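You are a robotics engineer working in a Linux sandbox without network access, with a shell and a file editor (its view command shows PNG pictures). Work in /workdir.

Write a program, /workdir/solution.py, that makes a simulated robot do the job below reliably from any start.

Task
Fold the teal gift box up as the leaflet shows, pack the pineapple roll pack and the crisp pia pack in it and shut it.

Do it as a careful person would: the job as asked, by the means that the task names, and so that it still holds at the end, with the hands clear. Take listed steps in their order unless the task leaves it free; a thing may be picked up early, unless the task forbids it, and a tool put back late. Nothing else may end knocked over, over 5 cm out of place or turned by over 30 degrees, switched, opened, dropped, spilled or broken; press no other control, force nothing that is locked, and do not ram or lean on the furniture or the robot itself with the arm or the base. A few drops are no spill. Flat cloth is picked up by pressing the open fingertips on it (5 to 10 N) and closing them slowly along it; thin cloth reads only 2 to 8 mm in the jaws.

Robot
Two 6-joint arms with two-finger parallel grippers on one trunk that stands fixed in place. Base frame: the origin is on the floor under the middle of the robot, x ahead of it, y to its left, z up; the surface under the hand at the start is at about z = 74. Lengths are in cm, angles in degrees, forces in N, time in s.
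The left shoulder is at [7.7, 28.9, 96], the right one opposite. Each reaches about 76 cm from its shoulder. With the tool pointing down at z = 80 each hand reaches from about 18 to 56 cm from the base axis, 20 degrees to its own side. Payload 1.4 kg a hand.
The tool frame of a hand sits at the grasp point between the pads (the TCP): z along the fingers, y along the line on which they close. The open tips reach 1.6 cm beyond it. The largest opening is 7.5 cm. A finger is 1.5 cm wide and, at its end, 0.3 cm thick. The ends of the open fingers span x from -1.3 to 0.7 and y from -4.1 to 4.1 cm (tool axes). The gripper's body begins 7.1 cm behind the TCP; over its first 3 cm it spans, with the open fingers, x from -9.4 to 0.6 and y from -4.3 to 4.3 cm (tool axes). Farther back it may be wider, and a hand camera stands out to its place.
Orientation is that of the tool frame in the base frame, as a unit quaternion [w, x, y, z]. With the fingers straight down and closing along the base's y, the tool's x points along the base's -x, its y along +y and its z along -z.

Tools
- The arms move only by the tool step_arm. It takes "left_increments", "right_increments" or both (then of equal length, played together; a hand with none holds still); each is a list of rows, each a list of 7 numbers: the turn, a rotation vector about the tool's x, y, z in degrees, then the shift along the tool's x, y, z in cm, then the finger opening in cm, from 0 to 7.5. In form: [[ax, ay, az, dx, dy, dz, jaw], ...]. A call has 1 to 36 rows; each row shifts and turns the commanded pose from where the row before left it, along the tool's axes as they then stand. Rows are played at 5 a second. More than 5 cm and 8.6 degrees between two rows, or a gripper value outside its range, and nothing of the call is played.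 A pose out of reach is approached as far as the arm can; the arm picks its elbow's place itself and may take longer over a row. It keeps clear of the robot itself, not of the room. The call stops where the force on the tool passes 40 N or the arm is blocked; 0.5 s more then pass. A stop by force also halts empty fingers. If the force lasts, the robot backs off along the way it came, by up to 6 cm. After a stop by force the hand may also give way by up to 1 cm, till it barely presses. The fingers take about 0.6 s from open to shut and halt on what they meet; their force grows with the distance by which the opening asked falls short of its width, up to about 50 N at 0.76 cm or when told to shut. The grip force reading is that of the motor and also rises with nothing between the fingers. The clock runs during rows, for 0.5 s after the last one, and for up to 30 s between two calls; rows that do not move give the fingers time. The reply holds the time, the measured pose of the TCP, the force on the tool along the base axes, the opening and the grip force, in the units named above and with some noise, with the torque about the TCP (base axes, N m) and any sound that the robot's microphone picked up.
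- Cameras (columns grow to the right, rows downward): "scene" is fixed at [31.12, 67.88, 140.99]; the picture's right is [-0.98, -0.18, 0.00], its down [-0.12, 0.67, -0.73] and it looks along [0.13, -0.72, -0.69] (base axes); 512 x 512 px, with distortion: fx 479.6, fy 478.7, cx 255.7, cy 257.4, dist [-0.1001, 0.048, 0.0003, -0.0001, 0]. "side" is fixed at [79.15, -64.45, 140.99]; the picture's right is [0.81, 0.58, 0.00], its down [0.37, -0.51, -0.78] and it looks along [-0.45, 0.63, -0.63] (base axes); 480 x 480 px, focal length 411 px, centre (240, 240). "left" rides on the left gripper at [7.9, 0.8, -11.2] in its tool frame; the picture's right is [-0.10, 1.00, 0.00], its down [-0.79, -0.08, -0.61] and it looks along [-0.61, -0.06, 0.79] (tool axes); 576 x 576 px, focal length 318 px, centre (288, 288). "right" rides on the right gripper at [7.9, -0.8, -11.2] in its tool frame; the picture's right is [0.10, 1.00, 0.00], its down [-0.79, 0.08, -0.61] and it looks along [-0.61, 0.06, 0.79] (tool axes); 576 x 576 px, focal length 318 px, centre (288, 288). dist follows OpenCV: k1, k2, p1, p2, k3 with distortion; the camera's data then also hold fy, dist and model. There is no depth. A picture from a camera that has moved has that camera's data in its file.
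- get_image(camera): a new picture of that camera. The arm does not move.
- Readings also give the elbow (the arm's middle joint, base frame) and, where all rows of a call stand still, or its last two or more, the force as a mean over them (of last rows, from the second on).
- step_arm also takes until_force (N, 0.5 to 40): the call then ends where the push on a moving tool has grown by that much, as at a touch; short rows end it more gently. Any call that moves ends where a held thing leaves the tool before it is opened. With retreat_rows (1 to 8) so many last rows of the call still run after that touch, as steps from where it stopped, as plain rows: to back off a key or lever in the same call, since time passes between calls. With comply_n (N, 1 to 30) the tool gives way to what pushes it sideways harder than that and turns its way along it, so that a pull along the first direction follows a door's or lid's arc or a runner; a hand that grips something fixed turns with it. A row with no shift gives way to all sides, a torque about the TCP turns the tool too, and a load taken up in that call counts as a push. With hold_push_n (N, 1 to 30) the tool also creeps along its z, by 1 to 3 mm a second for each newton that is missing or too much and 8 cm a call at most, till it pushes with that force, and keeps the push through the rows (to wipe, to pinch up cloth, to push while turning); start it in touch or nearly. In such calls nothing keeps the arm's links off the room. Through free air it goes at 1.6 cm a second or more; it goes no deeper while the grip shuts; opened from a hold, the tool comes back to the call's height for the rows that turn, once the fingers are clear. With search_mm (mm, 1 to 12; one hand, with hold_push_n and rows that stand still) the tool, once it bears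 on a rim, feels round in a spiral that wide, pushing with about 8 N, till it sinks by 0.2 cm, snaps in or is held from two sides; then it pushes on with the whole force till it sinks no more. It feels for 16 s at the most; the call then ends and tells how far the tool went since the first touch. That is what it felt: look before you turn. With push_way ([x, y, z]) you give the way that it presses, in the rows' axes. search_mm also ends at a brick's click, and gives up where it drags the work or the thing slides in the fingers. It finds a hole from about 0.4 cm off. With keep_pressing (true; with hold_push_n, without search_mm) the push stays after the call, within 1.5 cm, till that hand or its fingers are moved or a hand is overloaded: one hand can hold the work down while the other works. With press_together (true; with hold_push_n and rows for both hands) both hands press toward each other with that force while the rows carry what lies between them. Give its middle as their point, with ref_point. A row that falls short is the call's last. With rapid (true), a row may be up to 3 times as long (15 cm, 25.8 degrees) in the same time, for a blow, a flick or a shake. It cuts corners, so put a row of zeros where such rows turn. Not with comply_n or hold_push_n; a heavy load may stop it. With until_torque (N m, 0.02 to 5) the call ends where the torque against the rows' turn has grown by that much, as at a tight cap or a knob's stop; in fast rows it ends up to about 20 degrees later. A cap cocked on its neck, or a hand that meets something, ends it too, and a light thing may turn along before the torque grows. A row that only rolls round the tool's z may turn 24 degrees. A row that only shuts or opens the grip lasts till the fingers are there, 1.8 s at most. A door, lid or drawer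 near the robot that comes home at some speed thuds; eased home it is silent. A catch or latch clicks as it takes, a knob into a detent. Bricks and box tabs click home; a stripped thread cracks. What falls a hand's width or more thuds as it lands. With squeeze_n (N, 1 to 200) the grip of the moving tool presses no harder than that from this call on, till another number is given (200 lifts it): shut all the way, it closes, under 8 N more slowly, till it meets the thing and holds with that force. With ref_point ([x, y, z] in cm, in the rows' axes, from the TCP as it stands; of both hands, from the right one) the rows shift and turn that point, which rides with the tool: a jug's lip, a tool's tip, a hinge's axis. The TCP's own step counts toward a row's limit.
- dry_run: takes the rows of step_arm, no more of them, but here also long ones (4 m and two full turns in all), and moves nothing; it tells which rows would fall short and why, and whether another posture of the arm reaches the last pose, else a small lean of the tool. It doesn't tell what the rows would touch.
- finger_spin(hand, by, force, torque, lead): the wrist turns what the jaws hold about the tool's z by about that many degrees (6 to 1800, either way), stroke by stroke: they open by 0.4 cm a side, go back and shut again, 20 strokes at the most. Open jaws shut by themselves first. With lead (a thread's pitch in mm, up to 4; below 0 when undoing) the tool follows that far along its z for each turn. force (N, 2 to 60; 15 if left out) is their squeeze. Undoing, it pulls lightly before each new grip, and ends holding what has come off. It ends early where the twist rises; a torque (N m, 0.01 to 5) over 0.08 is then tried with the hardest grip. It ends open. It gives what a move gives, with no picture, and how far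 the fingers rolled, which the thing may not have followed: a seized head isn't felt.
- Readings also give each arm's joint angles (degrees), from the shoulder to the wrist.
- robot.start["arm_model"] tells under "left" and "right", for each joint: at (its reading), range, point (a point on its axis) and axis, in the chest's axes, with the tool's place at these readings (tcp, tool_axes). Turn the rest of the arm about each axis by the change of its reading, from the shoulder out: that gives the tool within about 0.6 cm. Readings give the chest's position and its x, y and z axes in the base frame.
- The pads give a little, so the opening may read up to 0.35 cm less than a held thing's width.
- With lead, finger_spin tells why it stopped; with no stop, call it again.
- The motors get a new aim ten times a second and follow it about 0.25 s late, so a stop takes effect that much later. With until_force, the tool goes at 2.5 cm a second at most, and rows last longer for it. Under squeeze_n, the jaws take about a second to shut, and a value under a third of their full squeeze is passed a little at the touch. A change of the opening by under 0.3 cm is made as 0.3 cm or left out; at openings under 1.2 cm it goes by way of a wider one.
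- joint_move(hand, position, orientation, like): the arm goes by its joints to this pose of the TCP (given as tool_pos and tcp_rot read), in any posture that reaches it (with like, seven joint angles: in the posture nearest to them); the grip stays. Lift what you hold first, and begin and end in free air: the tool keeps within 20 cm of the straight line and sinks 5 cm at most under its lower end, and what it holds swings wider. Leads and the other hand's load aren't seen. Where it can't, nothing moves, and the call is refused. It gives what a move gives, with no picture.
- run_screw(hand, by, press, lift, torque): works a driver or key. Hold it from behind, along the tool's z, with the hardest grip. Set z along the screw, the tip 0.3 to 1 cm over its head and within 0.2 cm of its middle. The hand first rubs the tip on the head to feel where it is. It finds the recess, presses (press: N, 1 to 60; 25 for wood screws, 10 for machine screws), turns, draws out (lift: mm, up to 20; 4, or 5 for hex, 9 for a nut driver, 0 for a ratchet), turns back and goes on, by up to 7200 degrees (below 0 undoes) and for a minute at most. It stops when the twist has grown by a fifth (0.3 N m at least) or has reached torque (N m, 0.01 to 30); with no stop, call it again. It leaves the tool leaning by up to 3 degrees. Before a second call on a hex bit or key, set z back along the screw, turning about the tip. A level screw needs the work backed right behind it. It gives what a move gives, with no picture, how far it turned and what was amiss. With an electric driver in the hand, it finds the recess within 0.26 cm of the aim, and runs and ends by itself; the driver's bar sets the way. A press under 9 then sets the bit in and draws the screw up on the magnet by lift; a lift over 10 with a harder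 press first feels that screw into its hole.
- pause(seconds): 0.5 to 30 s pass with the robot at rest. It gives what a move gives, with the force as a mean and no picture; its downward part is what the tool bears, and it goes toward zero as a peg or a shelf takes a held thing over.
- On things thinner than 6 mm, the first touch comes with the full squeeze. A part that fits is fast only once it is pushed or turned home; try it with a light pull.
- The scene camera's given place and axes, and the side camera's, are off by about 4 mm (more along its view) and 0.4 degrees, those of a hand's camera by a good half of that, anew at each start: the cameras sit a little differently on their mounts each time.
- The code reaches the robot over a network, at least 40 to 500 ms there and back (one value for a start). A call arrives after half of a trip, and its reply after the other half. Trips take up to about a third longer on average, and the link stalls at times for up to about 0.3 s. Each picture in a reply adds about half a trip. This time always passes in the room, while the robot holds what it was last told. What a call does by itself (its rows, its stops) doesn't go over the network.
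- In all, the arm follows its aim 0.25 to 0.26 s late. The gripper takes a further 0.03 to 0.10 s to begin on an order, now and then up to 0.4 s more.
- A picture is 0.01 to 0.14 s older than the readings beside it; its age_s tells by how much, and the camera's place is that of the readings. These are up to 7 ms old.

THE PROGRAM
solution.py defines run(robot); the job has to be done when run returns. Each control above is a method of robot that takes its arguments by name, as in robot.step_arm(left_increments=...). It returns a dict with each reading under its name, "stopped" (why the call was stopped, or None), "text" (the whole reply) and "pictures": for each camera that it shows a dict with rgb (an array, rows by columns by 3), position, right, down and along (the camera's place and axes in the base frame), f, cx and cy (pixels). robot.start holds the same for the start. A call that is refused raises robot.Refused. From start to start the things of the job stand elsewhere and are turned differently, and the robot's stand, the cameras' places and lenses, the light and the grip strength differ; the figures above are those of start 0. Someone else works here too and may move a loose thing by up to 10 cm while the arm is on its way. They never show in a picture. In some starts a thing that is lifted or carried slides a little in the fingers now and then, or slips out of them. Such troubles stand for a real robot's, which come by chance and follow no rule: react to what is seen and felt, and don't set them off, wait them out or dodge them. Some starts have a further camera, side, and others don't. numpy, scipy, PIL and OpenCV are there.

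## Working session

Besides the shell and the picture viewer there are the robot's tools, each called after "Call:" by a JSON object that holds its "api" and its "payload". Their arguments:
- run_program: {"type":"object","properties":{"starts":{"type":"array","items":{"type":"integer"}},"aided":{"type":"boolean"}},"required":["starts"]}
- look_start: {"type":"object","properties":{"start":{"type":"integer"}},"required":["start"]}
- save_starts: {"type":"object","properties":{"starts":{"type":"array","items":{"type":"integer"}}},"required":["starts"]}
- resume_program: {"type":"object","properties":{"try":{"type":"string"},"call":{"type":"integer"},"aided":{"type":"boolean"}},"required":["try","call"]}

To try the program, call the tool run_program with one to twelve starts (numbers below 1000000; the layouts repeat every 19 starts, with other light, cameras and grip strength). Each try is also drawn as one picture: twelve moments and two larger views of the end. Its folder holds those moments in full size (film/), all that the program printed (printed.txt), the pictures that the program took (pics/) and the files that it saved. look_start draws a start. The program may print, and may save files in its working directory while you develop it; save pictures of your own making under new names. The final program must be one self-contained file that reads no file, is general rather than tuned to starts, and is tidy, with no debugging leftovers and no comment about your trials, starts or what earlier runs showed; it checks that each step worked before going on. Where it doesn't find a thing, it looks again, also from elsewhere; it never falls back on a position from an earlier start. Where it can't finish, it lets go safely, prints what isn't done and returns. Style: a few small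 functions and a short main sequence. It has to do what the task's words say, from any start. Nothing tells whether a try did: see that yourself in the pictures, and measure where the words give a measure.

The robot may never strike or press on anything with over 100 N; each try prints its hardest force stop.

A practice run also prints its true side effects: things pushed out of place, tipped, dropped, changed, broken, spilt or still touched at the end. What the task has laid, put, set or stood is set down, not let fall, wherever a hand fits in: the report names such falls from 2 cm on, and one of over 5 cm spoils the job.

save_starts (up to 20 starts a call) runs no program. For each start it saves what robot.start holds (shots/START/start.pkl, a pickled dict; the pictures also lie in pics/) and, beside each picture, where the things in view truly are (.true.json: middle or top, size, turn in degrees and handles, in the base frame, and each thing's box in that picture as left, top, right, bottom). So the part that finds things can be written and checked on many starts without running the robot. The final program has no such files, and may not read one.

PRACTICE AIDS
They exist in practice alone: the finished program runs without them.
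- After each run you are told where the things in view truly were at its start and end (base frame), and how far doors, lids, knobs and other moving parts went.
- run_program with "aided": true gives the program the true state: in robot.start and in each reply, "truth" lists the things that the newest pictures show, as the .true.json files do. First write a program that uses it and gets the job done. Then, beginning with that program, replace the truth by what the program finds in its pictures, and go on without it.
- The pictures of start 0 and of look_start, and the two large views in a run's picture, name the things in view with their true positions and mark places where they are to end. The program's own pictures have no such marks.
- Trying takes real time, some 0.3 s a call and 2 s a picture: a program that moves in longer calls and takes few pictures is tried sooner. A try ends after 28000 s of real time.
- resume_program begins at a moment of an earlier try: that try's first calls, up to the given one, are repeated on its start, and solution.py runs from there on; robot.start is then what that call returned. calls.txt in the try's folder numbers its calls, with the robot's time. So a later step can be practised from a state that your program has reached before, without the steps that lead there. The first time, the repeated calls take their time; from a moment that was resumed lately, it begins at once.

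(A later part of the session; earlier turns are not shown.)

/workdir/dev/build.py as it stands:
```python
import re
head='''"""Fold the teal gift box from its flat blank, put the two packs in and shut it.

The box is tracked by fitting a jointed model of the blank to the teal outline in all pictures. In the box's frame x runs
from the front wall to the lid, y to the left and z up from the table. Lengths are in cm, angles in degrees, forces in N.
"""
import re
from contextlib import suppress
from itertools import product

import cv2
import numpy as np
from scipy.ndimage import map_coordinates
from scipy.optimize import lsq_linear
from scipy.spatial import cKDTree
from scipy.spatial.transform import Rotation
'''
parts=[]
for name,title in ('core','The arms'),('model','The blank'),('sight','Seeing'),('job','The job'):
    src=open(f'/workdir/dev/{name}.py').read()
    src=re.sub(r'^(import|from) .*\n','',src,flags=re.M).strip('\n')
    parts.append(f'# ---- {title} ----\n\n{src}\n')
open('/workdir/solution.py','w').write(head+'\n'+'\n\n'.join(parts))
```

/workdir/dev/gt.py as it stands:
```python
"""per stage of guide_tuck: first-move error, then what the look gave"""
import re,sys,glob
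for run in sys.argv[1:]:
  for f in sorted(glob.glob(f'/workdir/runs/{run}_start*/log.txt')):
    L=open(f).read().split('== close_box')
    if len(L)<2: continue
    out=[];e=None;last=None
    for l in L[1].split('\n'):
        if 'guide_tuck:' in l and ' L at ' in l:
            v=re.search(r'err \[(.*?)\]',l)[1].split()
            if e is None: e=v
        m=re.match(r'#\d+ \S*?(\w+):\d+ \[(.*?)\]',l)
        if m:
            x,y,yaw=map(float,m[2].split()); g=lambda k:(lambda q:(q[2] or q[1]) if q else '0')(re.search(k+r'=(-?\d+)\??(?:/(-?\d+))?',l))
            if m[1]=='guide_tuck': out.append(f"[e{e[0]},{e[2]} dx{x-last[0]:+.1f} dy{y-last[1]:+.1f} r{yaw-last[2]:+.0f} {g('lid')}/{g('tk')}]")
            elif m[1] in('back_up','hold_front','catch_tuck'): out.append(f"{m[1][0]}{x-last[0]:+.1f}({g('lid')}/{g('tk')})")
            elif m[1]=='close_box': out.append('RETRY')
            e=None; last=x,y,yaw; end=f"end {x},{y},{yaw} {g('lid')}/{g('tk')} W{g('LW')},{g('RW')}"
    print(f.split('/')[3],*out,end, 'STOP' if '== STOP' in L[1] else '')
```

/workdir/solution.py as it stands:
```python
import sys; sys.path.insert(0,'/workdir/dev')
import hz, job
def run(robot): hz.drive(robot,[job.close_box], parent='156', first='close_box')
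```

Call:
{"api": "resume_program", "payload": {"try": "155_start146", "call": 662, "aided": true}}

```text
start 146: the program ran to its end; ended at 1064 s after 90 calls; force stops 0; side effects: none; picture: runs/164_start146/film.png
truly, at the start (base frame, cm): teal gift box middle [39.0, 6.1, 74.1], turned -84.0 degrees; pineapple roll pack middle [51.3, 38.8, 74.9], turned 54.0 degrees; teal gift box inside top [39.4, 6.1, 74.3], turned -84.0 degrees; crisp pia pack middle [45.7, -29.1, 74.9], turned -45.0 degrees; teal gift box right front ear middle [31.3, -5.4, 74.1], turned to -0.0 degrees (shut 90.0, open 0.0); teal gift box right wall top middle [40.5, -8.6, 74.1], turned to 0.0 degrees (shut 90.0, open 0.0); teal gift box right inner wall middle [40.9, -11.9, 74.1], turned to 0.0 degrees (shut 90.0, open 0.0); teal gift box right outer wall middle [40.2, -5.2, 74.1], turned to -0.0 degrees (shut 90.0, open 0.0); teal gift box left front ear middle [29.1, 15.8, 74.1], turned to -0.0 degrees (shut 90.0, open 0.0); teal gift box left outer wall middle [37.8, 17.4, 74.1], turned to -0.0 degrees (shut 90.0, open 0.0); teal gift box front wall middle [30.1, 5.2, 74.1], turned to 0.0 degrees (shut 90.0, open 0.0); teal gift box left wall top middle [37.5, 20.8, 74.1], turned to 0.0 degrees (shut 90.0, open 0.0); teal gift box left inner wall middle [37.1, 24.1, 74.1], turned to 0.0 degrees (shut 90.0, open 0.0); teal gift box right back ear middle [48.9, -3.6, 74.1], turned to 0.0 degrees (shut 90.0, open 0.0); teal gift box left back ear middle [46.7, 17.6, 74.1], turned to 0.0 degrees (shut 90.0, open 0.0); teal gift box back wall middle [47.9, 7.0, 74.1], turned to -0.0 degrees (shut 90.0, open 0.0)
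truly, at the end (base frame, cm): teal gift box left wall top middle [42.2, 8.1, 80.3], turned to 82.5 degrees (shut 90.0, open 0.0); teal gift box right wall top middle [43.7, -7.9, 80.3], turned to 85.2 degrees (shut 90.0, open 0.0); teal gift box left outer wall middle [42.2, 8.4, 77.2], turned to 89.6 degrees (shut 90.0, open 0.0); teal gift box left inner wall middle [42.3, 7.7, 77.3], turned to 96.7 degrees (shut 90.0, open 0.0); teal gift box right outer wall middle [43.7, -8.2, 77.2], turned to 89.6 degrees (shut 90.0, open 0.0); teal gift box right inner wall middle [43.6, -7.5, 77.3], turned to 94.1 degrees (shut 90.0, open 0.0); teal gift box right lid wing middle [43.6, -6.9, 77.8], turned to 93.9 degrees (shut 90.0, open 0.0); teal gift box lid middle [43.0, 0.1, 80.0], turned to 91.1 degrees (shut 90.0, open 0.0); teal gift box front wall middle [37.0, -0.4, 77.2], turned to 89.2 degrees (shut 90.0, open 0.0); teal gift box back wall middle [48.8, 0.6, 77.2], turned to 91.2 degrees (shut 90.0, open 0.0)
truly, parts that move: teal gift box right front ear turns from 90 (shut) to 0 (open) degrees: -0 at the start, -0 to 89.5 on the way, 89.5 at the end; teal gift box right wall top turns from 90 (shut) to 0 (open) degrees: 0 at the start, 0 to 85.2 on the way, 85.2 at the end; teal gift box right inner wall turns from 90 (shut) to 0 (open) degrees: 0 at the start, 0 to 94.1 on the way, 94.1 at the end; teal gift box right outer wall turns from 90 (shut) to 0 (open) degrees: -0 at the start, -0 to 89.6 on the way, 89.6 at the end; teal gift box left front ear turns from 90 (shut) to 0 (open) degrees: -0 at the start, -0 to -0 on the way, -0 at the end; teal gift box left outer wall turns from 90 (shut) to 0 (open) degrees: -0 at the start, -0 to 89.6 on the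 way, 89.6 at the end; teal gift box front wall turns from 90 (shut) to 0 (open) degrees: 0 at the start, 0 to 89.8 on the way, 89.2 at the end; teal gift box left wall top turns from 90 (shut) to 0 (open) degrees: 0 at the start, 0 to 82.5 on the way, 82.5 at the end
```

```bash
cd /workdir && dev/py dev/gt.py 156 164
```

```text
156_start136 c+0.6(6/98) h-0.2(4/98) [e-0.1,-0.3 dx+0.3 dy+0.2 r-3 13/116] [e1.1,0.5 dx-0.2 dy+0.0 r+2 26/121] [e1.6,1.9 dx+0.2 dy+0.0 r-2 47/120] b-0.6(50/117) [e0.3,0.3 dx-0.1 dy+0.0 r+0 65/118] end 42.1,-0.3,2.3 91/89 W94,93 
156_start142 c+1.1(7/100) h-0.2(6/103) [e0.,-0.5 dx+0.0 dy+0.1 r+0 9/122] [e1.3,0.2 dx-0.2 dy+0.1 r+1 28/124] [e0.9,0.5 dx+0.0 dy+0.2 r+0 48/126] b-0.4(51/124) [e0.4,0.2 dx+0.0 dy+0.1 r-0 66/124] end 42.3,0.2,7.9 91/90 W95,94 
156_start145 c+1.2(8/95) h+0.1(8/95) [e-0.1,-0.5 dx+0.0 dy-0.1 r+0 14/120] [e0.9,0.1 dx-0.1 dy+0.0 r-0 25/122] [e0.9,0.5 dx+0.0 dy+0.0 r+0 45/123] b-0.1(49/119) [e0.4,0.3 dx+0.0 dy+0.0 r+0 64/121] end 42.5,-1.3,4.6 91/90 W89,94 
156_start146 c+1.0(7/102) h+0.0(7/103) [e-0.2,-0.6 dx+0.0 dy+0.0 r+1 10/124] [e0.9,0.2 dx+0.0 dy+0.1 r+0 25/124] [e0.8,0.4 dx+0.0 dy-0.1 r-0 45/127] b-0.5(47/127) [e0.6,0.4 dx-0.1 dy+0.0 r-0 63/128] end 42.4,-0.4,5.3 91/90 W96,92 
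164_start146 c+1.5(8/86) h+0.2(8/87) [e0.1,-0.4 dx+0.0 dy+0.0 r+0 10/124] [e1.3,0.4 dx+0.0 dy+0.0 r+1 27/123] [e1.1,0.6 dx+0.0 dy+0.0 r-0 46/128] b-0.6(49/127) [e0.7,0.4 dx-0.1 dy+0.1 r-0 65/128] end 43.2,-0.2,5.2 91/90 W94,93 
```

```bash
cd /workdir && dev/py dev/build.py && cp dev/job.py dev/job_165.py && cp solution.py dev/merged_165.py && wc solution.py && diff dev/merged_155.py solution.py | head -60; head -12 solution.py
```

```text
 1465  8686 69629 solution.py
1318,1319c1318,1319
< def lid_point(panel, x, lid, tuck=0, off=.1):
<     return apply(panel_pose(panel, {'back': 89.6, 'lid': lid, 'tuck': tuck}), (x, 2, -off))
---
> def lid_point(panel, x, lid, tuck=0, off=.1, y=2.):
>     return apply(panel_pose(panel, {'back': 89.6, 'lid': lid, 'tuck': tuck}), (x, y, -off))
1364c1364
< def astride(box, lid, tuck, jaw=4.4, off=.1):
---
> def astride(box, lid, tuck, jaw=4.4, off=.1, y=2.):
1366c1366
<     point = lid_point('tuck', np.interp(tuck, (90, 112), (27.2, 26.9)), lid, tuck, off)
---
>     point = lid_point('tuck', np.interp(tuck, (90, 112), (27.2, 26.9)), lid, tuck, off, y)
1369a1370,1378
> def hand_over(hand, helper):
>     """Both hands touch the flap. From there the fingertip lets it rise clear of the helper's lower finger, and the helper draws out."""
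>     hand.rebase()
>     helper.rebase()
>     play({hand: hand.plan(moved(hand.goal, z=.7), push=(.8, 0, -2), rest=4), helper: helper.plan(moved(helper.goal, z=.7), jaw=1.9, rest=4)})
>     helper.move(helper.goal @ frame(origin=-5 * EZ), step=.7)
>     withdraw(helper)
> 
> 
1382,1384c1391
<         helper.move(moved(helper.goal, z=.5), jaw=1.6, rest=3)
<         helper.move(helper.goal @ frame(origin=-5 * EZ), step=.7)
<         withdraw(helper)
---
>         hand_over(hand, helper)
1397a1405,1407
>         y = apply(np.linalg.inv(box.pose) @ hand.goal, TIP)[1]
>         if abs(y) > 6.5:
>             raise Trouble('the fingertip has slid off the tuck flap')
1400c1410
<         hand.move(*[astride(box, *stop, jaw) for stop, jaw in zip(way, jaws)], jaw=jaws,
---
>         hand.move(*[astride(box, *stop, jaw, y=np.clip(y, 1.5, 5)) for stop, jaw in zip(way, jaws)], jaw=jaws,
1435c1445
<     insist(box, 'shut the lid', lambda: box['lid'] > 86, shut_lid, left, right, tries=3)
---
>     insist(box, 'shut the lid', lambda: box['lid'] > 86, shut_lid, left, right)
"""Fold the teal gift box from its flat blank, put the two packs in and shut it.

The box is tracked by fitting a jointed model of the blank to the teal outline in all pictures. In the box's frame x runs
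from the front wall to the lid, y to the left and z up from the table. Lengths are in cm, angles in degrees, forces in N.
"""
import re
from contextlib import suppress
from itertools import product

import cv2
import numpy as np
from scipy.ndimage import map_coordinates
```

Call:
{"api": "run_program", "payload": {"starts": [148,149,150,151,152,153,154,155,156,157,158,159]}}

```text
start 148: the program ran to its end; ended at 1034 s after 709 calls; force stops 0; side effects: none; picture: runs/165_start148/film.png
truly, at the start (base frame, cm): teal gift box middle [29.5, -0.8, 74.1], turned -122.0 degrees; pineapple roll pack middle [26.6, 34.2, 74.9], turned 0.0 degrees; teal gift box inside top [29.8, -1.0, 74.3], turned -122.0 degrees; crisp pia pack middle [37.0, -29.8, 74.9], turned -163.0 degrees; teal gift box left front ear middle [27.6, 12.9, 74.1], turned to -0.0 degrees (shut 90.0, open 0.0); teal gift box left outer wall middle [35.5, 8.9, 74.1], turned to -0.0 degrees (shut 90.0, open 0.0); teal gift box left wall top middle [37.3, 11.7, 74.1], turned to 0.0 degrees (shut 90.0, open 0.0); teal gift box left inner wall middle [39.0, 14.6, 74.1], turned to 0.0 degrees (shut 90.0, open 0.0); teal gift box front wall middle [21.9, 3.9, 74.1], turned to 0.0 degrees (shut 90.0, open 0.0); teal gift box left back ear middle [42.6, 3.5, 74.1], turned to 0.0 degrees (shut 90.0, open 0.0); teal gift box right outer wall middle [23.5, -10.5, 74.1], turned to -0.0 degrees (shut 90.0, open 0.0); teal gift box right wall top middle [21.7, -13.4, 74.1], turned to 0.0 degrees (shut 90.0, open 0.0); teal gift box right back ear middle [31.4, -14.5, 74.1], turned to 0.0 degrees (shut 90.0, open 0.0); teal gift box right inner wall middle [19.9, -16.2, 74.1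], turned to 0.0 degrees (shut 90.0, open 0.0); teal gift box right front ear middle [16.4, -5.2, 74.1], turned to -0.0 degrees (shut 90.0, open 0.0); teal gift box back wall middle [37.1, -5.5, 74.1], turned to -0.0 degrees (shut 90.0, open 0.0)
truly, at the end (base frame, cm): teal gift box right wall top middle [43.0, -8.3, 80.3], turned to 89.3 degrees (shut 90.0, open 0.0); teal gift box left wall top middle [42.0, 7.7, 80.3], turned to 88.3 degrees (shut 90.0, open 0.0); teal gift box right outer wall middle [43.0, -8.6, 77.2], turned to 89.5 degrees (shut 90.0, open 0.0); teal gift box right lid wing middle [43.0, -7.4, 77.8], turned to 92.6 degrees (shut 90.0, open 0.0); teal gift box left outer wall middle [42.0, 8.1, 77.2], turned to 89.5 degrees (shut 90.0, open 0.0); teal gift box right inner wall middle [43.0, -7.9, 77.3], turned to 90.0 degrees (shut 90.0, open 0.0); teal gift box left lid wing middle [42.1, 6.9, 77.8], turned to 89.9 degrees (shut 90.0, open 0.0); teal gift box left inner wall middle [42.1, 7.3, 77.3], turned to 91.0 degrees (shut 90.0, open 0.0); teal gift box lid middle [42.6, -0.3, 80.0], turned to 91.0 degrees (shut 90.0, open 0.0); teal gift box front wall middle [36.6, -0.6, 77.2], turned to 89.2 degrees (shut 90.0, open 0.0); teal gift box back wall middle [48.3, 0.1, 77.2], turned to 91.2 degrees (shut 90.0, open 0.0)
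truly, parts that move: teal gift box left front ear turns from 90 (shut) to 0 (open) degrees: -0 at the start, -26 to 154.9 on the way, 89.5 at the end; teal gift box left outer wall turns from 90 (shut) to 0 (open) degrees: -0 at the start, -1.8 to 90.4 on the way, 89.5 at the end; teal gift box left wall top turns from 90 (shut) to 0 (open) degrees: 0 at the start, 0 to 98.4 on the way, 88.3 at the end; teal gift box left inner wall turns from 90 (shut) to 0 (open) degrees: 0 at the start, 0 to 100.5 on the way, 91 at the end; teal gift box front wall turns from 90 (shut) to 0 (open) degrees: 0 at the start, 0 to 147.3 on the way, 89.2 at the end; teal gift box left back ear turns from 90 (shut) to 0 (open) degrees: 0 at the start, -26 to 157.7 on the way, 89.5 at the end; teal gift box right outer wall turns from 90 (shut) to 0 (open) degrees: -0 at the start, -0.1 to 90.4 on the way, 89.5 at the end; teal gift box right wall top turns from 90 (shut) to 0 (open) degrees: 0 at the start, 0 to 98.9 on the way, 89.3 at the end
The box is folded, packed and shut.

start 149: the program ran to its end; ended at 1326 s after 711 calls; force stops 0; side effects: none; picture: runs/165_start149/film.png
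truly, at the start (base frame, cm): teal gift box middle [29.3, 4.9, 74.1], turned -99.0 degrees; pineapple roll pack middle [49.7, 23.1, 74.9], turned 147.0 degrees; teal gift box inside top [29.7, 4.9, 74.3], turned -99.0 degrees; crisp pia pack middle [43.3, -23.2, 74.9], turned 15.0 degrees; teal gift box left wall top middle [31.5, 19.6, 74.1], turned to 0.0 degrees (shut 90.0, open 0.0); teal gift box left outer wall middle [31.0, 16.2, 74.1], turned to -0.0 degrees (shut 90.0, open 0.0); teal gift box left inner wall middle [32.0, 22.8, 74.1], turned to 0.0 degrees (shut 90.0, open 0.0); teal gift box left back ear middle [39.6, 14.1, 74.1], turned to 0.0 degrees (shut 90.0, open 0.0); teal gift box left front ear middle [22.2, 16.7, 74.1], turned to -0.0 degrees (shut 90.0, open 0.0); teal gift box back wall middle [38.2, 3.6, 74.1], turned to -0.0 degrees (shut 90.0, open 0.0); teal gift box left lid wing middle [48.4, 11.6, 74.1], turned to 0.0 degrees (shut 90.0, open 0.0); teal gift box front wall middle [20.5, 6.3, 74.1], turned to 0.0 degrees (shut 90.0, open 0.0); teal gift box lid middle [46.9, 2.3, 74.1], turned to -0.0 degrees (shut 90.0, open 0.0); teal gift box right back ear middle [36.5, -6.9, 74.1], turned to 0.0 degrees (shut 90.0, open 0.0); teal gift box right outer wall middle [27.6, -6.3, 74.1], turned to -0.0 degrees (shut 90.0, open 0.0); teal gift box tuck flap middle [55.2, 1.1, 74.1], turned to -0.0 degrees (shut 90.0, open 0.0)
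truly, at the end (base frame, cm): teal gift box left wall top middle [40.4, 8.2, 80.3], turned to 87.1 degrees (shut 90.0, open 0.0); teal gift box right wall top middle [42.3, -7.7, 80.2], turned to 90.7 degrees (shut 90.0, open 0.0); teal gift box left outer wall middle [40.3, 8.5, 77.2], turned to 89.6 degrees (shut 90.0, open 0.0); teal gift box right outer wall middle [42.3, -8.1, 77.2], turned to 89.5 degrees (shut 90.0, open 0.0); teal gift box left inner wall middle [40.4, 7.8, 77.3], turned to 92.2 degrees (shut 90.0, open 0.0); teal gift box left lid wing middle [40.5, 7.2, 77.8], turned to 94.5 degrees (shut 90.0, open 0.0); teal gift box right lid wing middle [42.2, -6.8, 77.8], turned to 93.5 degrees (shut 90.0, open 0.0); teal gift box right inner wall middle [42.2, -7.4, 77.2], turned to 88.6 degrees (shut 90.0, open 0.0); teal gift box lid middle [41.3, 0.2, 80.0], turned to 91.1 degrees (shut 90.0, open 0.0); teal gift box front wall middle [35.4, -0.5, 77.2], turned to 89.2 degrees (shut 90.0, open 0.0); teal gift box tuck flap middle [35.7, -0.4, 77.1], turned to 88.5 degrees (shut 90.0, open 0.0); teal gift box back wall middle [47.1, 0.9, 77.2], turned to 91.2 degrees (shut 90.0, open 0.0); gift box leaflet middle [69.8, 16.4, 87.3], turned -85.0 degrees
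truly, parts that move: teal gift box left wall top turns from 90 (shut) to 0 (open) degrees: 0 at the start, 0 to 98.7 on the way, 87.1 at the end; teal gift box left outer wall turns from 90 (shut) to 0 (open) degrees: -0 at the start, -0.1 to 90.4 on the way, 89.6 at the end; teal gift box left inner wall turns from 90 (shut) to 0 (open) degrees: 0 at the start, 0 to 93.1 on the way, 92.2 at the end; teal gift box left back ear turns from 90 (shut) to 0 (open) degrees: 0 at the start, -25.5 to 159.8 on the way, 89.5 at the end; teal gift box left front ear turns from 90 (shut) to 0 (open) degrees: -0 at the start, -25.2 to 158 on the way, 89.5 at the end; teal gift box back wall turns from 90 (shut) to 0 (open) degrees: -0 at the start, -0 to 146.8 on the way, 91.2 at the end; teal gift box left lid wing turns from 90 (shut) to 0 (open) degrees: 0 at the start, 0 to 172 on the way, 94.5 at the end; teal gift box front wall turns from 90 (shut) to 0 (open) degrees: 0 at the start, 0 to 147 on the way, 89.2 at the end
The box is folded, packed and shut.

start 150: the program ran to its end; ended at 1073 s after 741 calls; force stops 0; side effects: none; picture: runs/165_start150/film.png
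truly, at the start (base frame, cm): teal gift box middle [28.4, 9.1, 74.1], turned -111.0 degrees; pineapple roll pack middle [35.7, 41.0, 74.9], turned -96.0 degrees; teal gift box inside top [28.7, 8.9, 74.3], turned -111.0 degrees; crisp pia pack middle [52.5, -18.5, 74.9], turned -82.0 degrees; teal gift box left inner wall middle [34.9, 26.0, 74.1], turned to 0.0 degrees (shut 90.0, open 0.0); teal gift box left wall top middle [33.7, 22.9, 74.1], turned to 0.0 degrees (shut 90.0, open 0.0); teal gift box left outer wall middle [32.4, 19.7, 74.1], turned to -0.0 degrees (shut 90.0, open 0.0); teal gift box left front ear middle [23.9, 22.1, 74.1], turned to -0.0 degrees (shut 90.0, open 0.0); teal gift box left back ear middle [40.4, 15.8, 74.1], turned to 0.0 degrees (shut 90.0, open 0.0); teal gift box front wall middle [20.0, 12.3, 74.1], turned to 0.0 degrees (shut 90.0, open 0.0); teal gift box left lid wing middle [48.4, 11.5, 74.1], turned to 0.0 degrees (shut 90.0, open 0.0); teal gift box back wall middle [36.7, 5.8, 74.1], turned to -0.0 degrees (shut 90.0, open 0.0); teal gift box lid middle [44.9, 2.7, 74.1], turned to -0.0 degrees (shut 90.0, open 0.0); teal gift box right front ear middle [16.3, 2.3, 74.1], turned to -0.0 degrees (shut 90.0, open 0.0); teal gift box right outer wall middle [24.3, -1.6, 74.1], turned to -0.0 degrees (shut 90.0, open 0.0); teal gift box right back ear middle [32.8, -4.0, 74.1], turned to 0.0 degrees (shut 90.0, open 0.0)
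truly, at the end (base frame, cm): teal gift box right wall top middle [43.3, -8.9, 80.3], turned to 90.4 degrees (shut 90.0, open 0.0); teal gift box left wall top middle [41.8, 7.1, 80.3], turned to 86.7 degrees (shut 90.0, open 0.0); teal gift box right outer wall middle [43.3, -9.2, 77.2], turned to 89.5 degrees (shut 90.0, open 0.0); teal gift box right lid wing middle [43.2, -7.9, 77.8], turned to 93.8 degrees (shut 90.0, open 0.0); teal gift box right inner wall middle [43.3, -8.5, 77.2], turned to 89.0 degrees (shut 90.0, open 0.0); teal gift box left outer wall middle [41.8, 7.4, 77.2], turned to 89.6 degrees (shut 90.0, open 0.0); teal gift box left inner wall middle [41.9, 6.7, 77.3], turned to 92.7 degrees (shut 90.0, open 0.0); teal gift box left lid wing middle [41.9, 6.2, 77.8], turned to 92.3 degrees (shut 90.0, open 0.0); teal gift box lid middle [42.6, -0.9, 80.0], turned to 91.0 degrees (shut 90.0, open 0.0); teal gift box front wall middle [36.7, -1.5, 77.2], turned to 89.2 degrees (shut 90.0, open 0.0); teal gift box back wall middle [48.4, -0.4, 77.2], turned to 91.2 degrees (shut 90.0, open 0.0)
truly, parts that move: teal gift box left inner wall turns from 90 (shut) to 0 (open) degrees: 0 at the start, 0 to 112.3 on the way, 92.7 at the end; teal gift box left wall top turns from 90 (shut) to 0 (open) degrees: 0 at the start, 0 to 98.3 on the way, 86.7 at the end; teal gift box left outer wall turns from 90 (shut) to 0 (open) degrees: -0 at the start, -0.1 to 90.5 on the way, 89.6 at the end; teal gift box left front ear turns from 90 (shut) to 0 (open) degrees: -0 at the start, -24.5 to 157.8 on the way, 89.5 at the end; teal gift box left back ear turns from 90 (shut) to 0 (open) degrees: 0 at the start, -23.4 to 158.6 on the way, 89.5 at the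 end; teal gift box front wall turns from 90 (shut) to 0 (open) degrees: 0 at the start, 0 to 146.8 on the way, 89.2 at the end; teal gift box left lid wing turns from 90 (shut) to 0 (open) degrees: 0 at the start, 0 to 172 on the way, 92.3 at the end; teal gift box back wall turns from 90 (shut) to 0 (open) degrees: -0 at the start, -0 to 146.1 on the way, 91.2 at the end
The box is folded, packed and shut.

start 151: the program ran to its end; ended at 1197 s after 776 calls; force stops 0; side effects: none; picture: runs/165_start151/film.png
truly, at the start (base frame, cm): teal gift box middle [28.0, 8.9, 74.1], turned -68.0 degrees; pineapple roll pack middle [30.9, 32.3, 74.9], turned 137.0 degrees; teal gift box inside top [28.4, 9.1, 74.3], turned -68.0 degrees; crisp pia pack middle [21.2, -30.7, 74.9], turned 106.0 degrees; teal gift box right inner wall middle [34.9, -7.8, 74.1], turned to 0.0 degrees (shut 90.0, open 0.0); teal gift box right wall top middle [33.6, -4.7, 74.1], turned to 0.0 degrees (shut 90.0, open 0.0); teal gift box right outer wall middle [32.4, -1.6, 74.1], turned to -0.0 degrees (shut 90.0, open 0.0); teal gift box right front ear middle [23.9, -4.2, 74.1], turned to -0.0 degrees (shut 90.0, open 0.0); teal gift box right back ear middle [40.2, 2.5, 74.1], turned to 0.0 degrees (shut 90.0, open 0.0); teal gift box left back ear middle [32.1, 22.1, 74.1], turned to 0.0 degrees (shut 90.0, open 0.0); teal gift box front wall middle [19.8, 5.5, 74.1], turned to 0.0 degrees (shut 90.0, open 0.0); teal gift box left wall top middle [22.4, 22.6, 74.1], turned to 0.0 degrees (shut 90.0, open 0.0); teal gift box left outer wall middle [23.7, 19.5, 74.1], turned to -0.0 degrees (shut 90.0, open 0.0); teal gift box left inner wall middle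 [21.1, 25.7, 74.1], turned to 0.0 degrees (shut 90.0, open 0.0); teal gift box left lid wing middle [40.9, 24.5, 74.1], turned to 0.0 degrees (shut 90.0, open 0.0); teal gift box back wall middle [36.3, 12.3, 74.1], turned to -0.0 degrees (shut 90.0, open 0.0)
truly, at the end (base frame, cm): teal gift box left wall top middle [41.3, 7.8, 80.3], turned to 83.4 degrees (shut 90.0, open 0.0); teal gift box right wall top middle [43.0, -8.1, 80.3], turned to 86.6 degrees (shut 90.0, open 0.0); teal gift box left outer wall middle [41.3, 8.2, 77.2], turned to 89.6 degrees (shut 90.0, open 0.0); teal gift box right outer wall middle [43.0, -8.5, 77.2], turned to 89.6 degrees (shut 90.0, open 0.0); teal gift box left inner wall middle [41.4, 7.4, 77.3], turned to 95.9 degrees (shut 90.0, open 0.0); teal gift box right inner wall middle [42.9, -7.8, 77.3], turned to 92.8 degrees (shut 90.0, open 0.0); teal gift box right lid wing middle [42.9, -7.1, 77.8], turned to 95.4 degrees (shut 90.0, open 0.0); teal gift box lid middle [42.2, -0.2, 80.0], turned to 91.0 degrees (shut 90.0, open 0.0); teal gift box front wall middle [36.2, -0.8, 77.2], turned to 89.2 degrees (shut 90.0, open 0.0); teal gift box back wall middle [48.0, 0.4, 77.2], turned to 91.2 degrees (shut 90.0, open 0.0)
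truly, parts that move: teal gift box right inner wall turns from 90 (shut) to 0 (open) degrees: 0 at the start, 0 to 109.4 on the way, 92.8 at the end; teal gift box right wall top turns from 90 (shut) to 0 (open) degrees: 0 at the start, 0 to 99.3 on the way, 86.6 at the end; teal gift box right outer wall turns from 90 (shut) to 0 (open) degrees: -0 at the start, -1.2 to 90.4 on the way, 89.6 at the end; teal gift box right front ear turns from 90 (shut) to 0 (open) degrees: -0 at the start, -26.2 to 155.2 on the way, 89.5 at the end; teal gift box right back ear turns from 90 (shut) to 0 (open) degrees: 0 at the start, -22.8 to 155.4 on the way, 89.5 at the end; teal gift box left back ear turns from 90 (shut) to 0 (open) degrees: 0 at the start, -25.1 to 162.7 on the way, 89.5 at the end; teal gift box front wall turns from 90 (shut) to 0 (open) degrees: 0 at the start, 0 to 146.9 on the way, 89.2 at the end; teal gift box left wall top turns from 90 (shut) to 0 (open) degrees: 0 at the start, 0 to 98.3 on the way, 83.4 at the end
Trouble while trying to latch the right side: the lid is not between the fingers
The box is folded, packed and shut.

start 152: the program ran to its end; ended at 1242 s after 760 calls; force stops 1, the hardest at 40 N; side effects: none; picture: runs/165_start152/film.png
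truly, at the start (base frame, cm): teal gift box middle [40.6, -2.6, 74.1], turned -77.0 degrees; pineapple roll pack middle [43.1, 26.3, 74.9], turned -55.0 degrees; teal gift box inside top [41.0, -2.5, 74.3], turned -77.0 degrees; crisp pia pack middle [38.5, -33.0, 74.9], turned 35.0 degrees; teal gift box left front ear middle [29.7, 5.8, 74.1], turned to -0.0 degrees (shut 90.0, open 0.0); teal gift box left wall top middle [37.3, 11.8, 74.1], turned to 0.0 degrees (shut 90.0, open 0.0); teal gift box right front ear middle [34.4, -14.9, 74.1], turned to -0.0 degrees (shut 90.0, open 0.0); teal gift box left outer wall middle [38.1, 8.5, 74.1], turned to -0.0 degrees (shut 90.0, open 0.0); teal gift box left inner wall middle [36.6, 15.0, 74.1], turned to 0.0 degrees (shut 90.0, open 0.0); teal gift box right inner wall middle [44.6, -20.3, 74.1], turned to 0.0 degrees (shut 90.0, open 0.0); teal gift box right wall top middle [43.9, -17.0, 74.1], turned to 0.0 degrees (shut 90.0, open 0.0); teal gift box right outer wall middle [43.1, -13.7, 74.1], turned to -0.0 degrees (shut 90.0, open 0.0); teal gift box front wall middle [31.9, -4.6, 74.1], turned to 0.0 degrees (shut 90.0, open 0.0); teal gift box left back ear middle [46.9, 9.7, 74.1], turned to 0.0 degrees (shut 90.0, open 0.0); teal gift box right back ear middle [51.6, -11.0, 74.1], turned to 0.0 degrees (shut 90.0, open 0.0); teal gift box back wall middle [49.4, -0.6, 74.1], turned to -0.0 degrees (shut 90.0, open 0.0)
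truly, at the end (base frame, cm): teal gift box right wall top middle [43.7, -8.9, 80.3], turned to 82.9 degrees (shut 90.0, open 0.0); teal gift box left wall top middle [43.3, 7.2, 80.3], turned to 81.7 degrees (shut 90.0, open 0.0); teal gift box right outer wall middle [43.7, -9.2, 77.2], turned to 89.6 degrees (shut 90.0, open 0.0); teal gift box right lid wing middle [43.7, -8.0, 77.8], turned to 90.8 degrees (shut 90.0, open 0.0); teal gift box right inner wall middle [43.7, -8.5, 77.3], turned to 96.4 degrees (shut 90.0, open 0.0); teal gift box left outer wall middle [43.3, 7.5, 77.2], turned to 89.6 degrees (shut 90.0, open 0.0); teal gift box left inner wall middle [43.4, 6.8, 77.3], turned to 97.5 degrees (shut 90.0, open 0.0); teal gift box left lid wing middle [43.4, 6.2, 77.8], turned to 93.4 degrees (shut 90.0, open 0.0); teal gift box lid middle [43.6, -0.8, 80.0], turned to 91.0 degrees (shut 90.0, open 0.0); teal gift box front wall middle [37.6, -1.0, 77.2], turned to 89.2 degrees (shut 90.0, open 0.0); teal gift box back wall middle [49.4, -0.7, 77.2], turned to 91.2 degrees (shut 90.0, open 0.0)
truly, parts that move: teal gift box left front ear turns from 90 (shut) to 0 (open) degrees: -0 at the start, -26.9 to 158.9 on the way, 89.5 at the end; teal gift box left wall top turns from 90 (shut) to 0 (open) degrees: 0 at the start, 0 to 98 on the way, 81.7 at the end; teal gift box right front ear turns from 90 (shut) to 0 (open) degrees: -0 at the start, -27.2 to 157.9 on the way, 89.5 at the end; teal gift box left outer wall turns from 90 (shut) to 0 (open) degrees: -0 at the start, -1 to 90.4 on the way, 89.6 at the end; teal gift box left inner wall turns from 90 (shut) to 0 (open) degrees: 0 at the start, 0 to 108.9 on the way, 97.5 at the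 end; teal gift box right inner wall turns from 90 (shut) to 0 (open) degrees: 0 at the start, 0 to 107.4 on the way, 96.4 at the end; teal gift box right wall top turns from 90 (shut) to 0 (open) degrees: 0 at the start, 0 to 99.4 on the way, 82.9 at the end; teal gift box right outer wall turns from 90 (shut) to 0 (open) degrees: -0 at the start, -1.4 to 90.4 on the way, 89.6 at the end
Trouble while trying to lift the front flap: stopped in row 1 (left hand): the force on the tool passed its limit at 40 N (the readings are from after the stop); the commanded pose is now the measured one
Trouble while trying to fold the right ears in: the lid is not between the fingers
The box is folded, packed and shut.

start 153: the program ran to its end; ended at 1122 s after 700 calls; force stops 0; side effects: none; picture: runs/165_start153/film.png
truly, at the start (base frame, cm): teal gift box middle [39.1, 0.4, 74.1], turned -118.0 degrees; pineapple roll pack middle [50.3, 37.1, 74.9], turned -175.0 degrees; teal gift box inside top [39.4, 0.2, 74.3], turned -118.0 degrees; crisp pia pack middle [29.6, -30.7, 74.9], turned 137.0 degrees; teal gift box left front ear middle [36.2, 13.9, 74.1], turned to -0.0 degrees (shut 90.0, open 0.0); teal gift box left outer wall middle [44.4, 10.4, 74.1], turned to -0.0 degrees (shut 90.0, open 0.0); teal gift box left wall top middle [46.0, 13.4, 74.1], turned to 0.0 degrees (shut 90.0, open 0.0); teal gift box right wall top middle [32.1, -12.7, 74.1], turned to 0.0 degrees (shut 90.0, open 0.0); teal gift box right outer wall middle [33.7, -9.7, 74.1], turned to -0.0 degrees (shut 90.0, open 0.0); teal gift box left inner wall middle [47.6, 16.4, 74.1], turned to 0.0 degrees (shut 90.0, open 0.0); teal gift box right inner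 wall middle [30.6, -15.6, 74.1], turned to 0.0 degrees (shut 90.0, open 0.0); teal gift box front wall middle [31.2, 4.5, 74.1], turned to 0.0 degrees (shut 90.0, open 0.0); teal gift box right front ear middle [26.3, -4.9, 74.1], turned to -0.0 degrees (shut 90.0, open 0.0); teal gift box right back ear middle [41.9, -13.2, 74.1], turned to 0.0 degrees (shut 90.0, open 0.0); teal gift box left back ear middle [51.8, 5.6, 74.1], turned to 0.0 degrees (shut 90.0, open 0.0); teal gift box back wall middle [47.0, -3.8, 74.1], turned to -0.0 degrees (shut 90.0, open 0.0)
truly, at the end (base frame, cm): teal gift box left wall top middle [42.3, 9.2, 80.3], turned to 84.3 degrees (shut 90.0, open 0.0); teal gift box right wall top middle [43.1, -6.8, 80.3], turned to 84.5 degrees (shut 90.0, open 0.0); teal gift box left outer wall middle [42.3, 9.5, 77.2], turned to 89.6 degrees (shut 90.0, open 0.0); teal gift box left lid wing middle [42.4, 8.3, 77.8], turned to 91.9 degrees (shut 90.0, open 0.0); teal gift box left inner wall middle [42.4, 8.8, 77.3], turned to 95.0 degrees (shut 90.0, open 0.0); teal gift box right outer wall middle [43.1, -7.2, 77.2], turned to 89.6 degrees (shut 90.0, open 0.0); teal gift box right inner wall middle [43.1, -6.4, 77.3], turned to 94.8 degrees (shut 90.0, open 0.0); teal gift box lid middle [42.8, 1.2, 80.0], turned to 91.0 degrees (shut 90.0, open 0.0); teal gift box front wall middle [36.8, 0.9, 77.2], turned to 89.2 degrees (shut 90.0, open 0.0); teal gift box back wall middle [48.6, 1.5, 77.2], turned to 91.2 degrees (shut 90.0, open 0.0)
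truly, parts that move: teal gift box left front ear turns from 90 (shut) to 0 (open) degrees: -0 at the start, -26.3 to 156.6 on the way, 89.5 at the end; teal gift box left outer wall turns from 90 (shut) to 0 (open) degrees: -0 at the start, -0.1 to 90.4 on the way, 89.6 at the end; teal gift box left wall top turns from 90 (shut) to 0 (open) degrees: 0 at the start, 0 to 98 on the way, 84.3 at the end; teal gift box right wall top turns from 90 (shut) to 0 (open) degrees: 0 at the start, 0 to 98.5 on the way, 84.5 at the end; teal gift box right outer wall turns from 90 (shut) to 0 (open) degrees: -0 at the start, -0.1 to 90.4 on the way, 89.6 at the end; teal gift box left inner wall turns from 90 (shut) to 0 (open) degrees: 0 at the start, 0 to 109.5 on the way, 95 at the end; teal gift box right inner wall turns from 90 (shut) to 0 (open) degrees: 0 at the start, 0 to 108.1 on the way, 94.8 at the end; teal gift box front wall turns from 90 (shut) to 0 (open) degrees: 0 at the start, 0 to 147.4 on the way, 89.2 at the end
The box is folded, packed and shut.

start 154: the program ran to its end; ended at 1404 s after 723 calls; force stops 0; side effects: none; picture: runs/165_start154/film.png
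truly, at the start (base frame, cm): teal gift box middle [33.9, 9.9, 74.1], turned -100.0 degrees; pineapple roll pack middle [54.3, 34.4, 74.9], turned 66.0 degrees; teal gift box inside top [34.3, 9.9, 74.3], turned -100.0 degrees; crisp pia pack middle [30.1, -18.4, 74.9], turned -28.0 degrees; teal gift box right wall top middle [31.3, -4.6, 74.1], turned to 0.0 degrees (shut 90.0, open 0.0); teal gift box right inner wall middle [30.7, -7.9, 74.1], turned to 0.0 degrees (shut 90.0, open 0.0); teal gift box right outer wall middle [31.9, -1.3, 74.1], turned to -0.0 degrees (shut 90.0, open 0.0); teal gift box right front ear middle [23.3, 1.0, 74.1], turned to -0.0 degrees (shut 90.0, open 0.0); teal gift box right back ear middle [40.7, -2.1, 74.1], turned to 0.0 degrees (shut 90.0, open 0.0); teal gift box front wall middle [25.1, 11.5, 74.1], turned to 0.0 degrees (shut 90.0, open 0.0); teal gift box back wall middle [42.7, 8.3, 74.1], turned to -0.0 degrees (shut 90.0, open 0.0); teal gift box right lid wing middle [49.8, -2.5, 74.1], turned to 0.0 degrees (shut 90.0, open 0.0); teal gift box left front ear middle [27.1, 21.9, 74.1], turned to -0.0 degrees (shut 90.0, open 0.0); teal gift box lid middle [51.4, 6.8, 74.1], turned to -0.0 degrees (shut 90.0, open 0.0); teal gift box left outer wall middle [35.9, 21.1, 74.1], turned to -0.0 degrees (shut 90.0, open 0.0); teal gift box left back ear middle [44.4, 18.8, 74.1], turned to 0.0 degrees (shut 90.0, open 0.0)
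truly, at the end (base frame, cm): teal gift box right wall top middle [42.4, -8.4, 80.3], turned to 87.4 degrees (shut 90.0, open 0.0); teal gift box left wall top middle [40.8, 7.5, 80.3], turned to 87.0 degrees (shut 90.0, open 0.0); teal gift box left outer wall middle [40.8, 7.9, 77.2], turned to 89.6 degrees (shut 90.0, open 0.0); teal gift box right outer wall middle [42.5, -8.7, 77.2], turned to 89.6 degrees (shut 90.0, open 0.0); teal gift box right lid wing middle [42.4, -7.4, 77.8], turned to 94.9 degrees (shut 90.0, open 0.0); teal gift box right inner wall middle [42.4, -8.0, 77.3], turned to 91.9 degrees (shut 90.0, open 0.0); teal gift box left inner wall middle [40.8, 7.2, 77.3], turned to 92.3 degrees (shut 90.0, open 0.0); teal gift box left lid wing middle [40.9, 6.6, 77.8], turned to 92.7 degrees (shut 90.0, open 0.0); teal gift box lid middle [41.6, -0.4, 80.0], turned to 91.1 degrees (shut 90.0, open 0.0); teal gift box front wall middle [35.7, -1.0, 77.2], turned to 89.2 degrees (shut 90.0, open 0.0); teal gift box back wall middle [47.4, 0.2, 77.2], turned to 91.2 degrees (shut 90.0, open 0.0)
truly, parts that move: teal gift box right wall top turns from 90 (shut) to 0 (open) degrees: 0 at the start, 0 to 98.7 on the way, 87.4 at the end; teal gift box right inner wall turns from 90 (shut) to 0 (open) degrees: 0 at the start, 0 to 109.6 on the way, 91.9 at the end; teal gift box right outer wall turns from 90 (shut) to 0 (open) degrees: -0 at the start, -0.1 to 90.4 on the way, 89.6 at the end; teal gift box right front ear turns from 90 (shut) to 0 (open) degrees: -0 at the start, -26.3 to 154.6 on the way, 89.5 at the end; teal gift box right back ear turns from 90 (shut) to 0 (open) degrees: 0 at the start, -22.1 to 159.1 on the way, 89.5 at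 the end; teal gift box front wall turns from 90 (shut) to 0 (open) degrees: 0 at the start, 0 to 147.2 on the way, 89.2 at the end; teal gift box back wall turns from 90 (shut) to 0 (open) degrees: -0 at the start, -0 to 146.3 on the way, 91.2 at the end; teal gift box right lid wing turns from 90 (shut) to 0 (open) degrees: 0 at the start, -4.8 to 172 on the way, 94.9 at the end
The box is folded, packed and shut.

start 155: the program ran to its end; ended at 1428 s after 743 calls; force stops 0; side effects: none; picture: runs/165_start155/film.png
truly, at the start (base frame, cm): teal gift box middle [37.6, -14.7, 74.1], turned -78.0 degrees; pineapple roll pack middle [49.4, 26.7, 74.9], turned -61.0 degrees; teal gift box inside top [38.0, -14.6, 74.3], turned -78.0 degrees; crisp pia pack middle [59.5, -35.0, 74.9], turned -114.0 degrees; teal gift box right front ear middle [31.1, -26.8, 74.1], turned to -0.0 degrees (shut 90.0, open 0.0); teal gift box right inner wall middle [41.3, -32.4, 74.1], turned to 0.0 degrees (shut 90.0, open 0.0); teal gift box right wall top middle [40.6, -29.1, 74.1], turned to 0.0 degrees (shut 90.0, open 0.0); teal gift box right outer wall middle [39.9, -25.8, 74.1], turned to -0.0 degrees (shut 90.0, open 0.0); teal gift box front wall middle [28.9, -16.5, 74.1], turned to 0.0 degrees (shut 90.0, open 0.0); teal gift box left inner wall middle [33.9, 3.1, 74.1], turned to 0.0 degrees (shut 90.0, open 0.0); teal gift box right back ear middle [48.4, -23.2, 74.1], turned to 0.0 degrees (shut 90.0, open 0.0)
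truly, at the end (base frame, cm): teal gift box right wall top middle [43.3, -9.0, 80.3], turned to 86.8 degrees (shut 90.0, open 0.0); teal gift box left wall top middle [43.1, 7.0, 80.3], turned to 85.0 degrees (shut 90.0, open 0.0); teal gift box right outer wall middle [43.4, -9.3, 77.2], turned to 89.6 degrees (shut 90.0, open 0.0); teal gift box right lid wing middle [43.3, -8.0, 77.8], turned to 93.5 degrees (shut 90.0, open 0.0); teal gift box right inner wall middle [43.3, -8.6, 77.3], turned to 92.5 degrees (shut 90.0, open 0.0); teal gift box left outer wall middle [43.1, 7.4, 77.2], turned to 89.6 degrees (shut 90.0, open 0.0); teal gift box left inner wall middle [43.1, 6.7, 77.3], turned to 94.3 degrees (shut 90.0, open 0.0); teal gift box left lid wing middle [43.1, 6.0, 77.8], turned to 95.7 degrees (shut 90.0, open 0.0); teal gift box lid middle [43.2, -1.0, 80.0], turned to 91.0 degrees (shut 90.0, open 0.0); teal gift box front wall middle [37.3, -1.1, 77.2], turned to 89.2 degrees (shut 90.0, open 0.0); teal gift box back wall middle [49.0, -0.9, 77.2], turned to 91.2 degrees (shut 90.0, open 0.0)
truly, parts that move: teal gift box right front ear turns from 90 (shut) to 0 (open) degrees: -0 at the start, -27.1 to 153.4 on the way, 89.5 at the end; teal gift box right inner wall turns from 90 (shut) to 0 (open) degrees: 0 at the start, 0 to 107.6 on the way, 92.5 at the end; teal gift box right wall top turns from 90 (shut) to 0 (open) degrees: 0 at the start, 0 to 98.3 on the way, 86.8 at the end; teal gift box right outer wall turns from 90 (shut) to 0 (open) degrees: -0 at the start, -0.1 to 90.4 on the way, 89.6 at the end; teal gift box front wall turns from 90 (shut) to 0 (open) degrees: 0 at the start, 0 to 147.4 on the way, 89.2 at the end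; teal gift box left inner wall turns from 90 (shut) to 0 (open) degrees: 0 at the start, 0 to 108.3 on the way, 94.3 at the end; teal gift box right back ear turns from 90 (shut) to 0 (open) degrees: 0 at the start, -22.9 to 154.4 on the way, 89.5 at the end; teal gift box back wall turns from 90 (shut) to 0 (open) degrees: -0 at the start, -0 to 146.6 on the way, 91.2 at the end
Trouble while trying to fold the left ears in: the lid is not between the fingers
The box is folded, packed and shut.

start 156: the program ran to its end; ended at 1131 s after 711 calls; force stops 0; side effects: none; picture: runs/165_start156/film.png
truly, at the start (base frame, cm): teal gift box middle [29.0, -3.9, 74.1], turned -126.0 degrees; pineapple roll pack middle [30.8, 30.5, 74.9], turned -60.0 degrees; teal gift box inside top [29.3, -4.1, 74.3], turned -126.0 degrees; crisp pia pack middle [27.9, -35.3, 74.9], turned -145.0 degrees; teal gift box left front ear middle [28.2, 9.9, 74.1], turned to -0.0 degrees (shut 90.0, open 0.0); teal gift box front wall middle [21.8, 1.4, 74.1], turned to 0.0 degrees (shut 90.0, open 0.0); teal gift box left outer wall middle [35.8, 5.3, 74.1], turned to -0.0 degrees (shut 90.0, open 0.0); teal gift box left wall top middle [37.8, 8.0, 74.1], turned to 0.0 degrees (shut 90.0, open 0.0); teal gift box right back ear middle [29.8, -17.7, 74.1], turned to 0.0 degrees (shut 90.0, open 0.0); teal gift box left inner wall middle [39.8, 10.7, 74.1], turned to 0.0 degrees (shut 90.0, open 0.0); teal gift box right outer wall middle [22.2, -13.1, 74.1], turned to -0.0 degrees (shut 90.0, open 0.0); teal gift box back wall middle [36.2, -9.2, 74.1], turned to -0.0 degrees (shut 90.0, open 0.0); teal gift box right wall top middle [20.2, -15.8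, 74.1], turned to 0.0 degrees (shut 90.0, open 0.0); teal gift box left back ear middle [42.4, -0.6, 74.1], turned to 0.0 degrees (shut 90.0, open 0.0); teal gift box right lid wing middle [37.8, -22.1, 74.1], turned to 0.0 degrees (shut 90.0, open 0.0); teal gift box right front ear middle [15.6, -7.2, 74.1], turned to -0.0 degrees (shut 90.0, open 0.0)
truly, at the end (base frame, cm): teal gift box right wall top middle [41.9, -9.2, 80.3], turned to 86.4 degrees (shut 90.0, open 0.0); teal gift box left wall top middle [41.2, 6.8, 80.3], turned to 81.6 degrees (shut 90.0, open 0.0); teal gift box right outer wall middle [41.9, -9.6, 77.2], turned to 89.6 degrees (shut 90.0, open 0.0); teal gift box right inner wall middle [41.8, -8.8, 77.3], turned to 92.9 degrees (shut 90.0, open 0.0); teal gift box right lid wing middle [41.8, -8.2, 77.8], turned to 94.7 degrees (shut 90.0, open 0.0); teal gift box left outer wall middle [41.2, 7.1, 77.2], turned to 89.6 degrees (shut 90.0, open 0.0); teal gift box left inner wall middle [41.2, 6.4, 77.3], turned to 97.7 degrees (shut 90.0, open 0.0); teal gift box left lid wing middle [41.2, 6.0, 77.8], turned to 90.4 degrees (shut 90.0, open 0.0); teal gift box lid middle [41.5, -1.2, 80.0], turned to 91.0 degrees (shut 90.0, open 0.0); teal gift box front wall middle [35.6, -1.5, 77.2], turned to 89.2 degrees (shut 90.0, open 0.0); teal gift box back wall middle [47.3, -1.0, 77.2], turned to 91.2 degrees (shut 90.0, open 0.0); gift box leaflet middle [70.3, -5.1, 87.3], turned -88.0 degrees
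truly, parts that move: teal gift box left front ear turns from 90 (shut) to 0 (open) degrees: -0 at the start, -25 to 145.7 on the way, 89.5 at the end; teal gift box front wall turns from 90 (shut) to 0 (open) degrees: 0 at the start, 0 to 147 on the way, 89.2 at the end; teal gift box left outer wall turns from 90 (shut) to 0 (open) degrees: -0 at the start, -0.1 to 90.4 on the way, 89.6 at the end; teal gift box left wall top turns from 90 (shut) to 0 (open) degrees: 0 at the start, 0 to 90.7 on the way, 81.6 at the end; teal gift box right back ear turns from 90 (shut) to 0 (open) degrees: 0 at the start, -23.8 to 158.8 on the way, 89.7 at the end; teal gift box left inner wall turns from 90 (shut) to 0 (open) degrees: 0 at the start, 0 to 109.8 on the way, 97.7 at the end; teal gift box right outer wall turns from 90 (shut) to 0 (open) degrees: -0 at the start, -0.4 to 90.4 on the way, 89.6 at the end; teal gift box back wall turns from 90 (shut) to 0 (open) degrees: -0 at the start, -0.1 to 146.9 on the way, 91.2 at the end
The box is folded, packed and shut.

start 157: the program ran to its end; ended at 1149 s after 741 calls; force stops 0; side effects: none; picture: runs/165_start157/film.png
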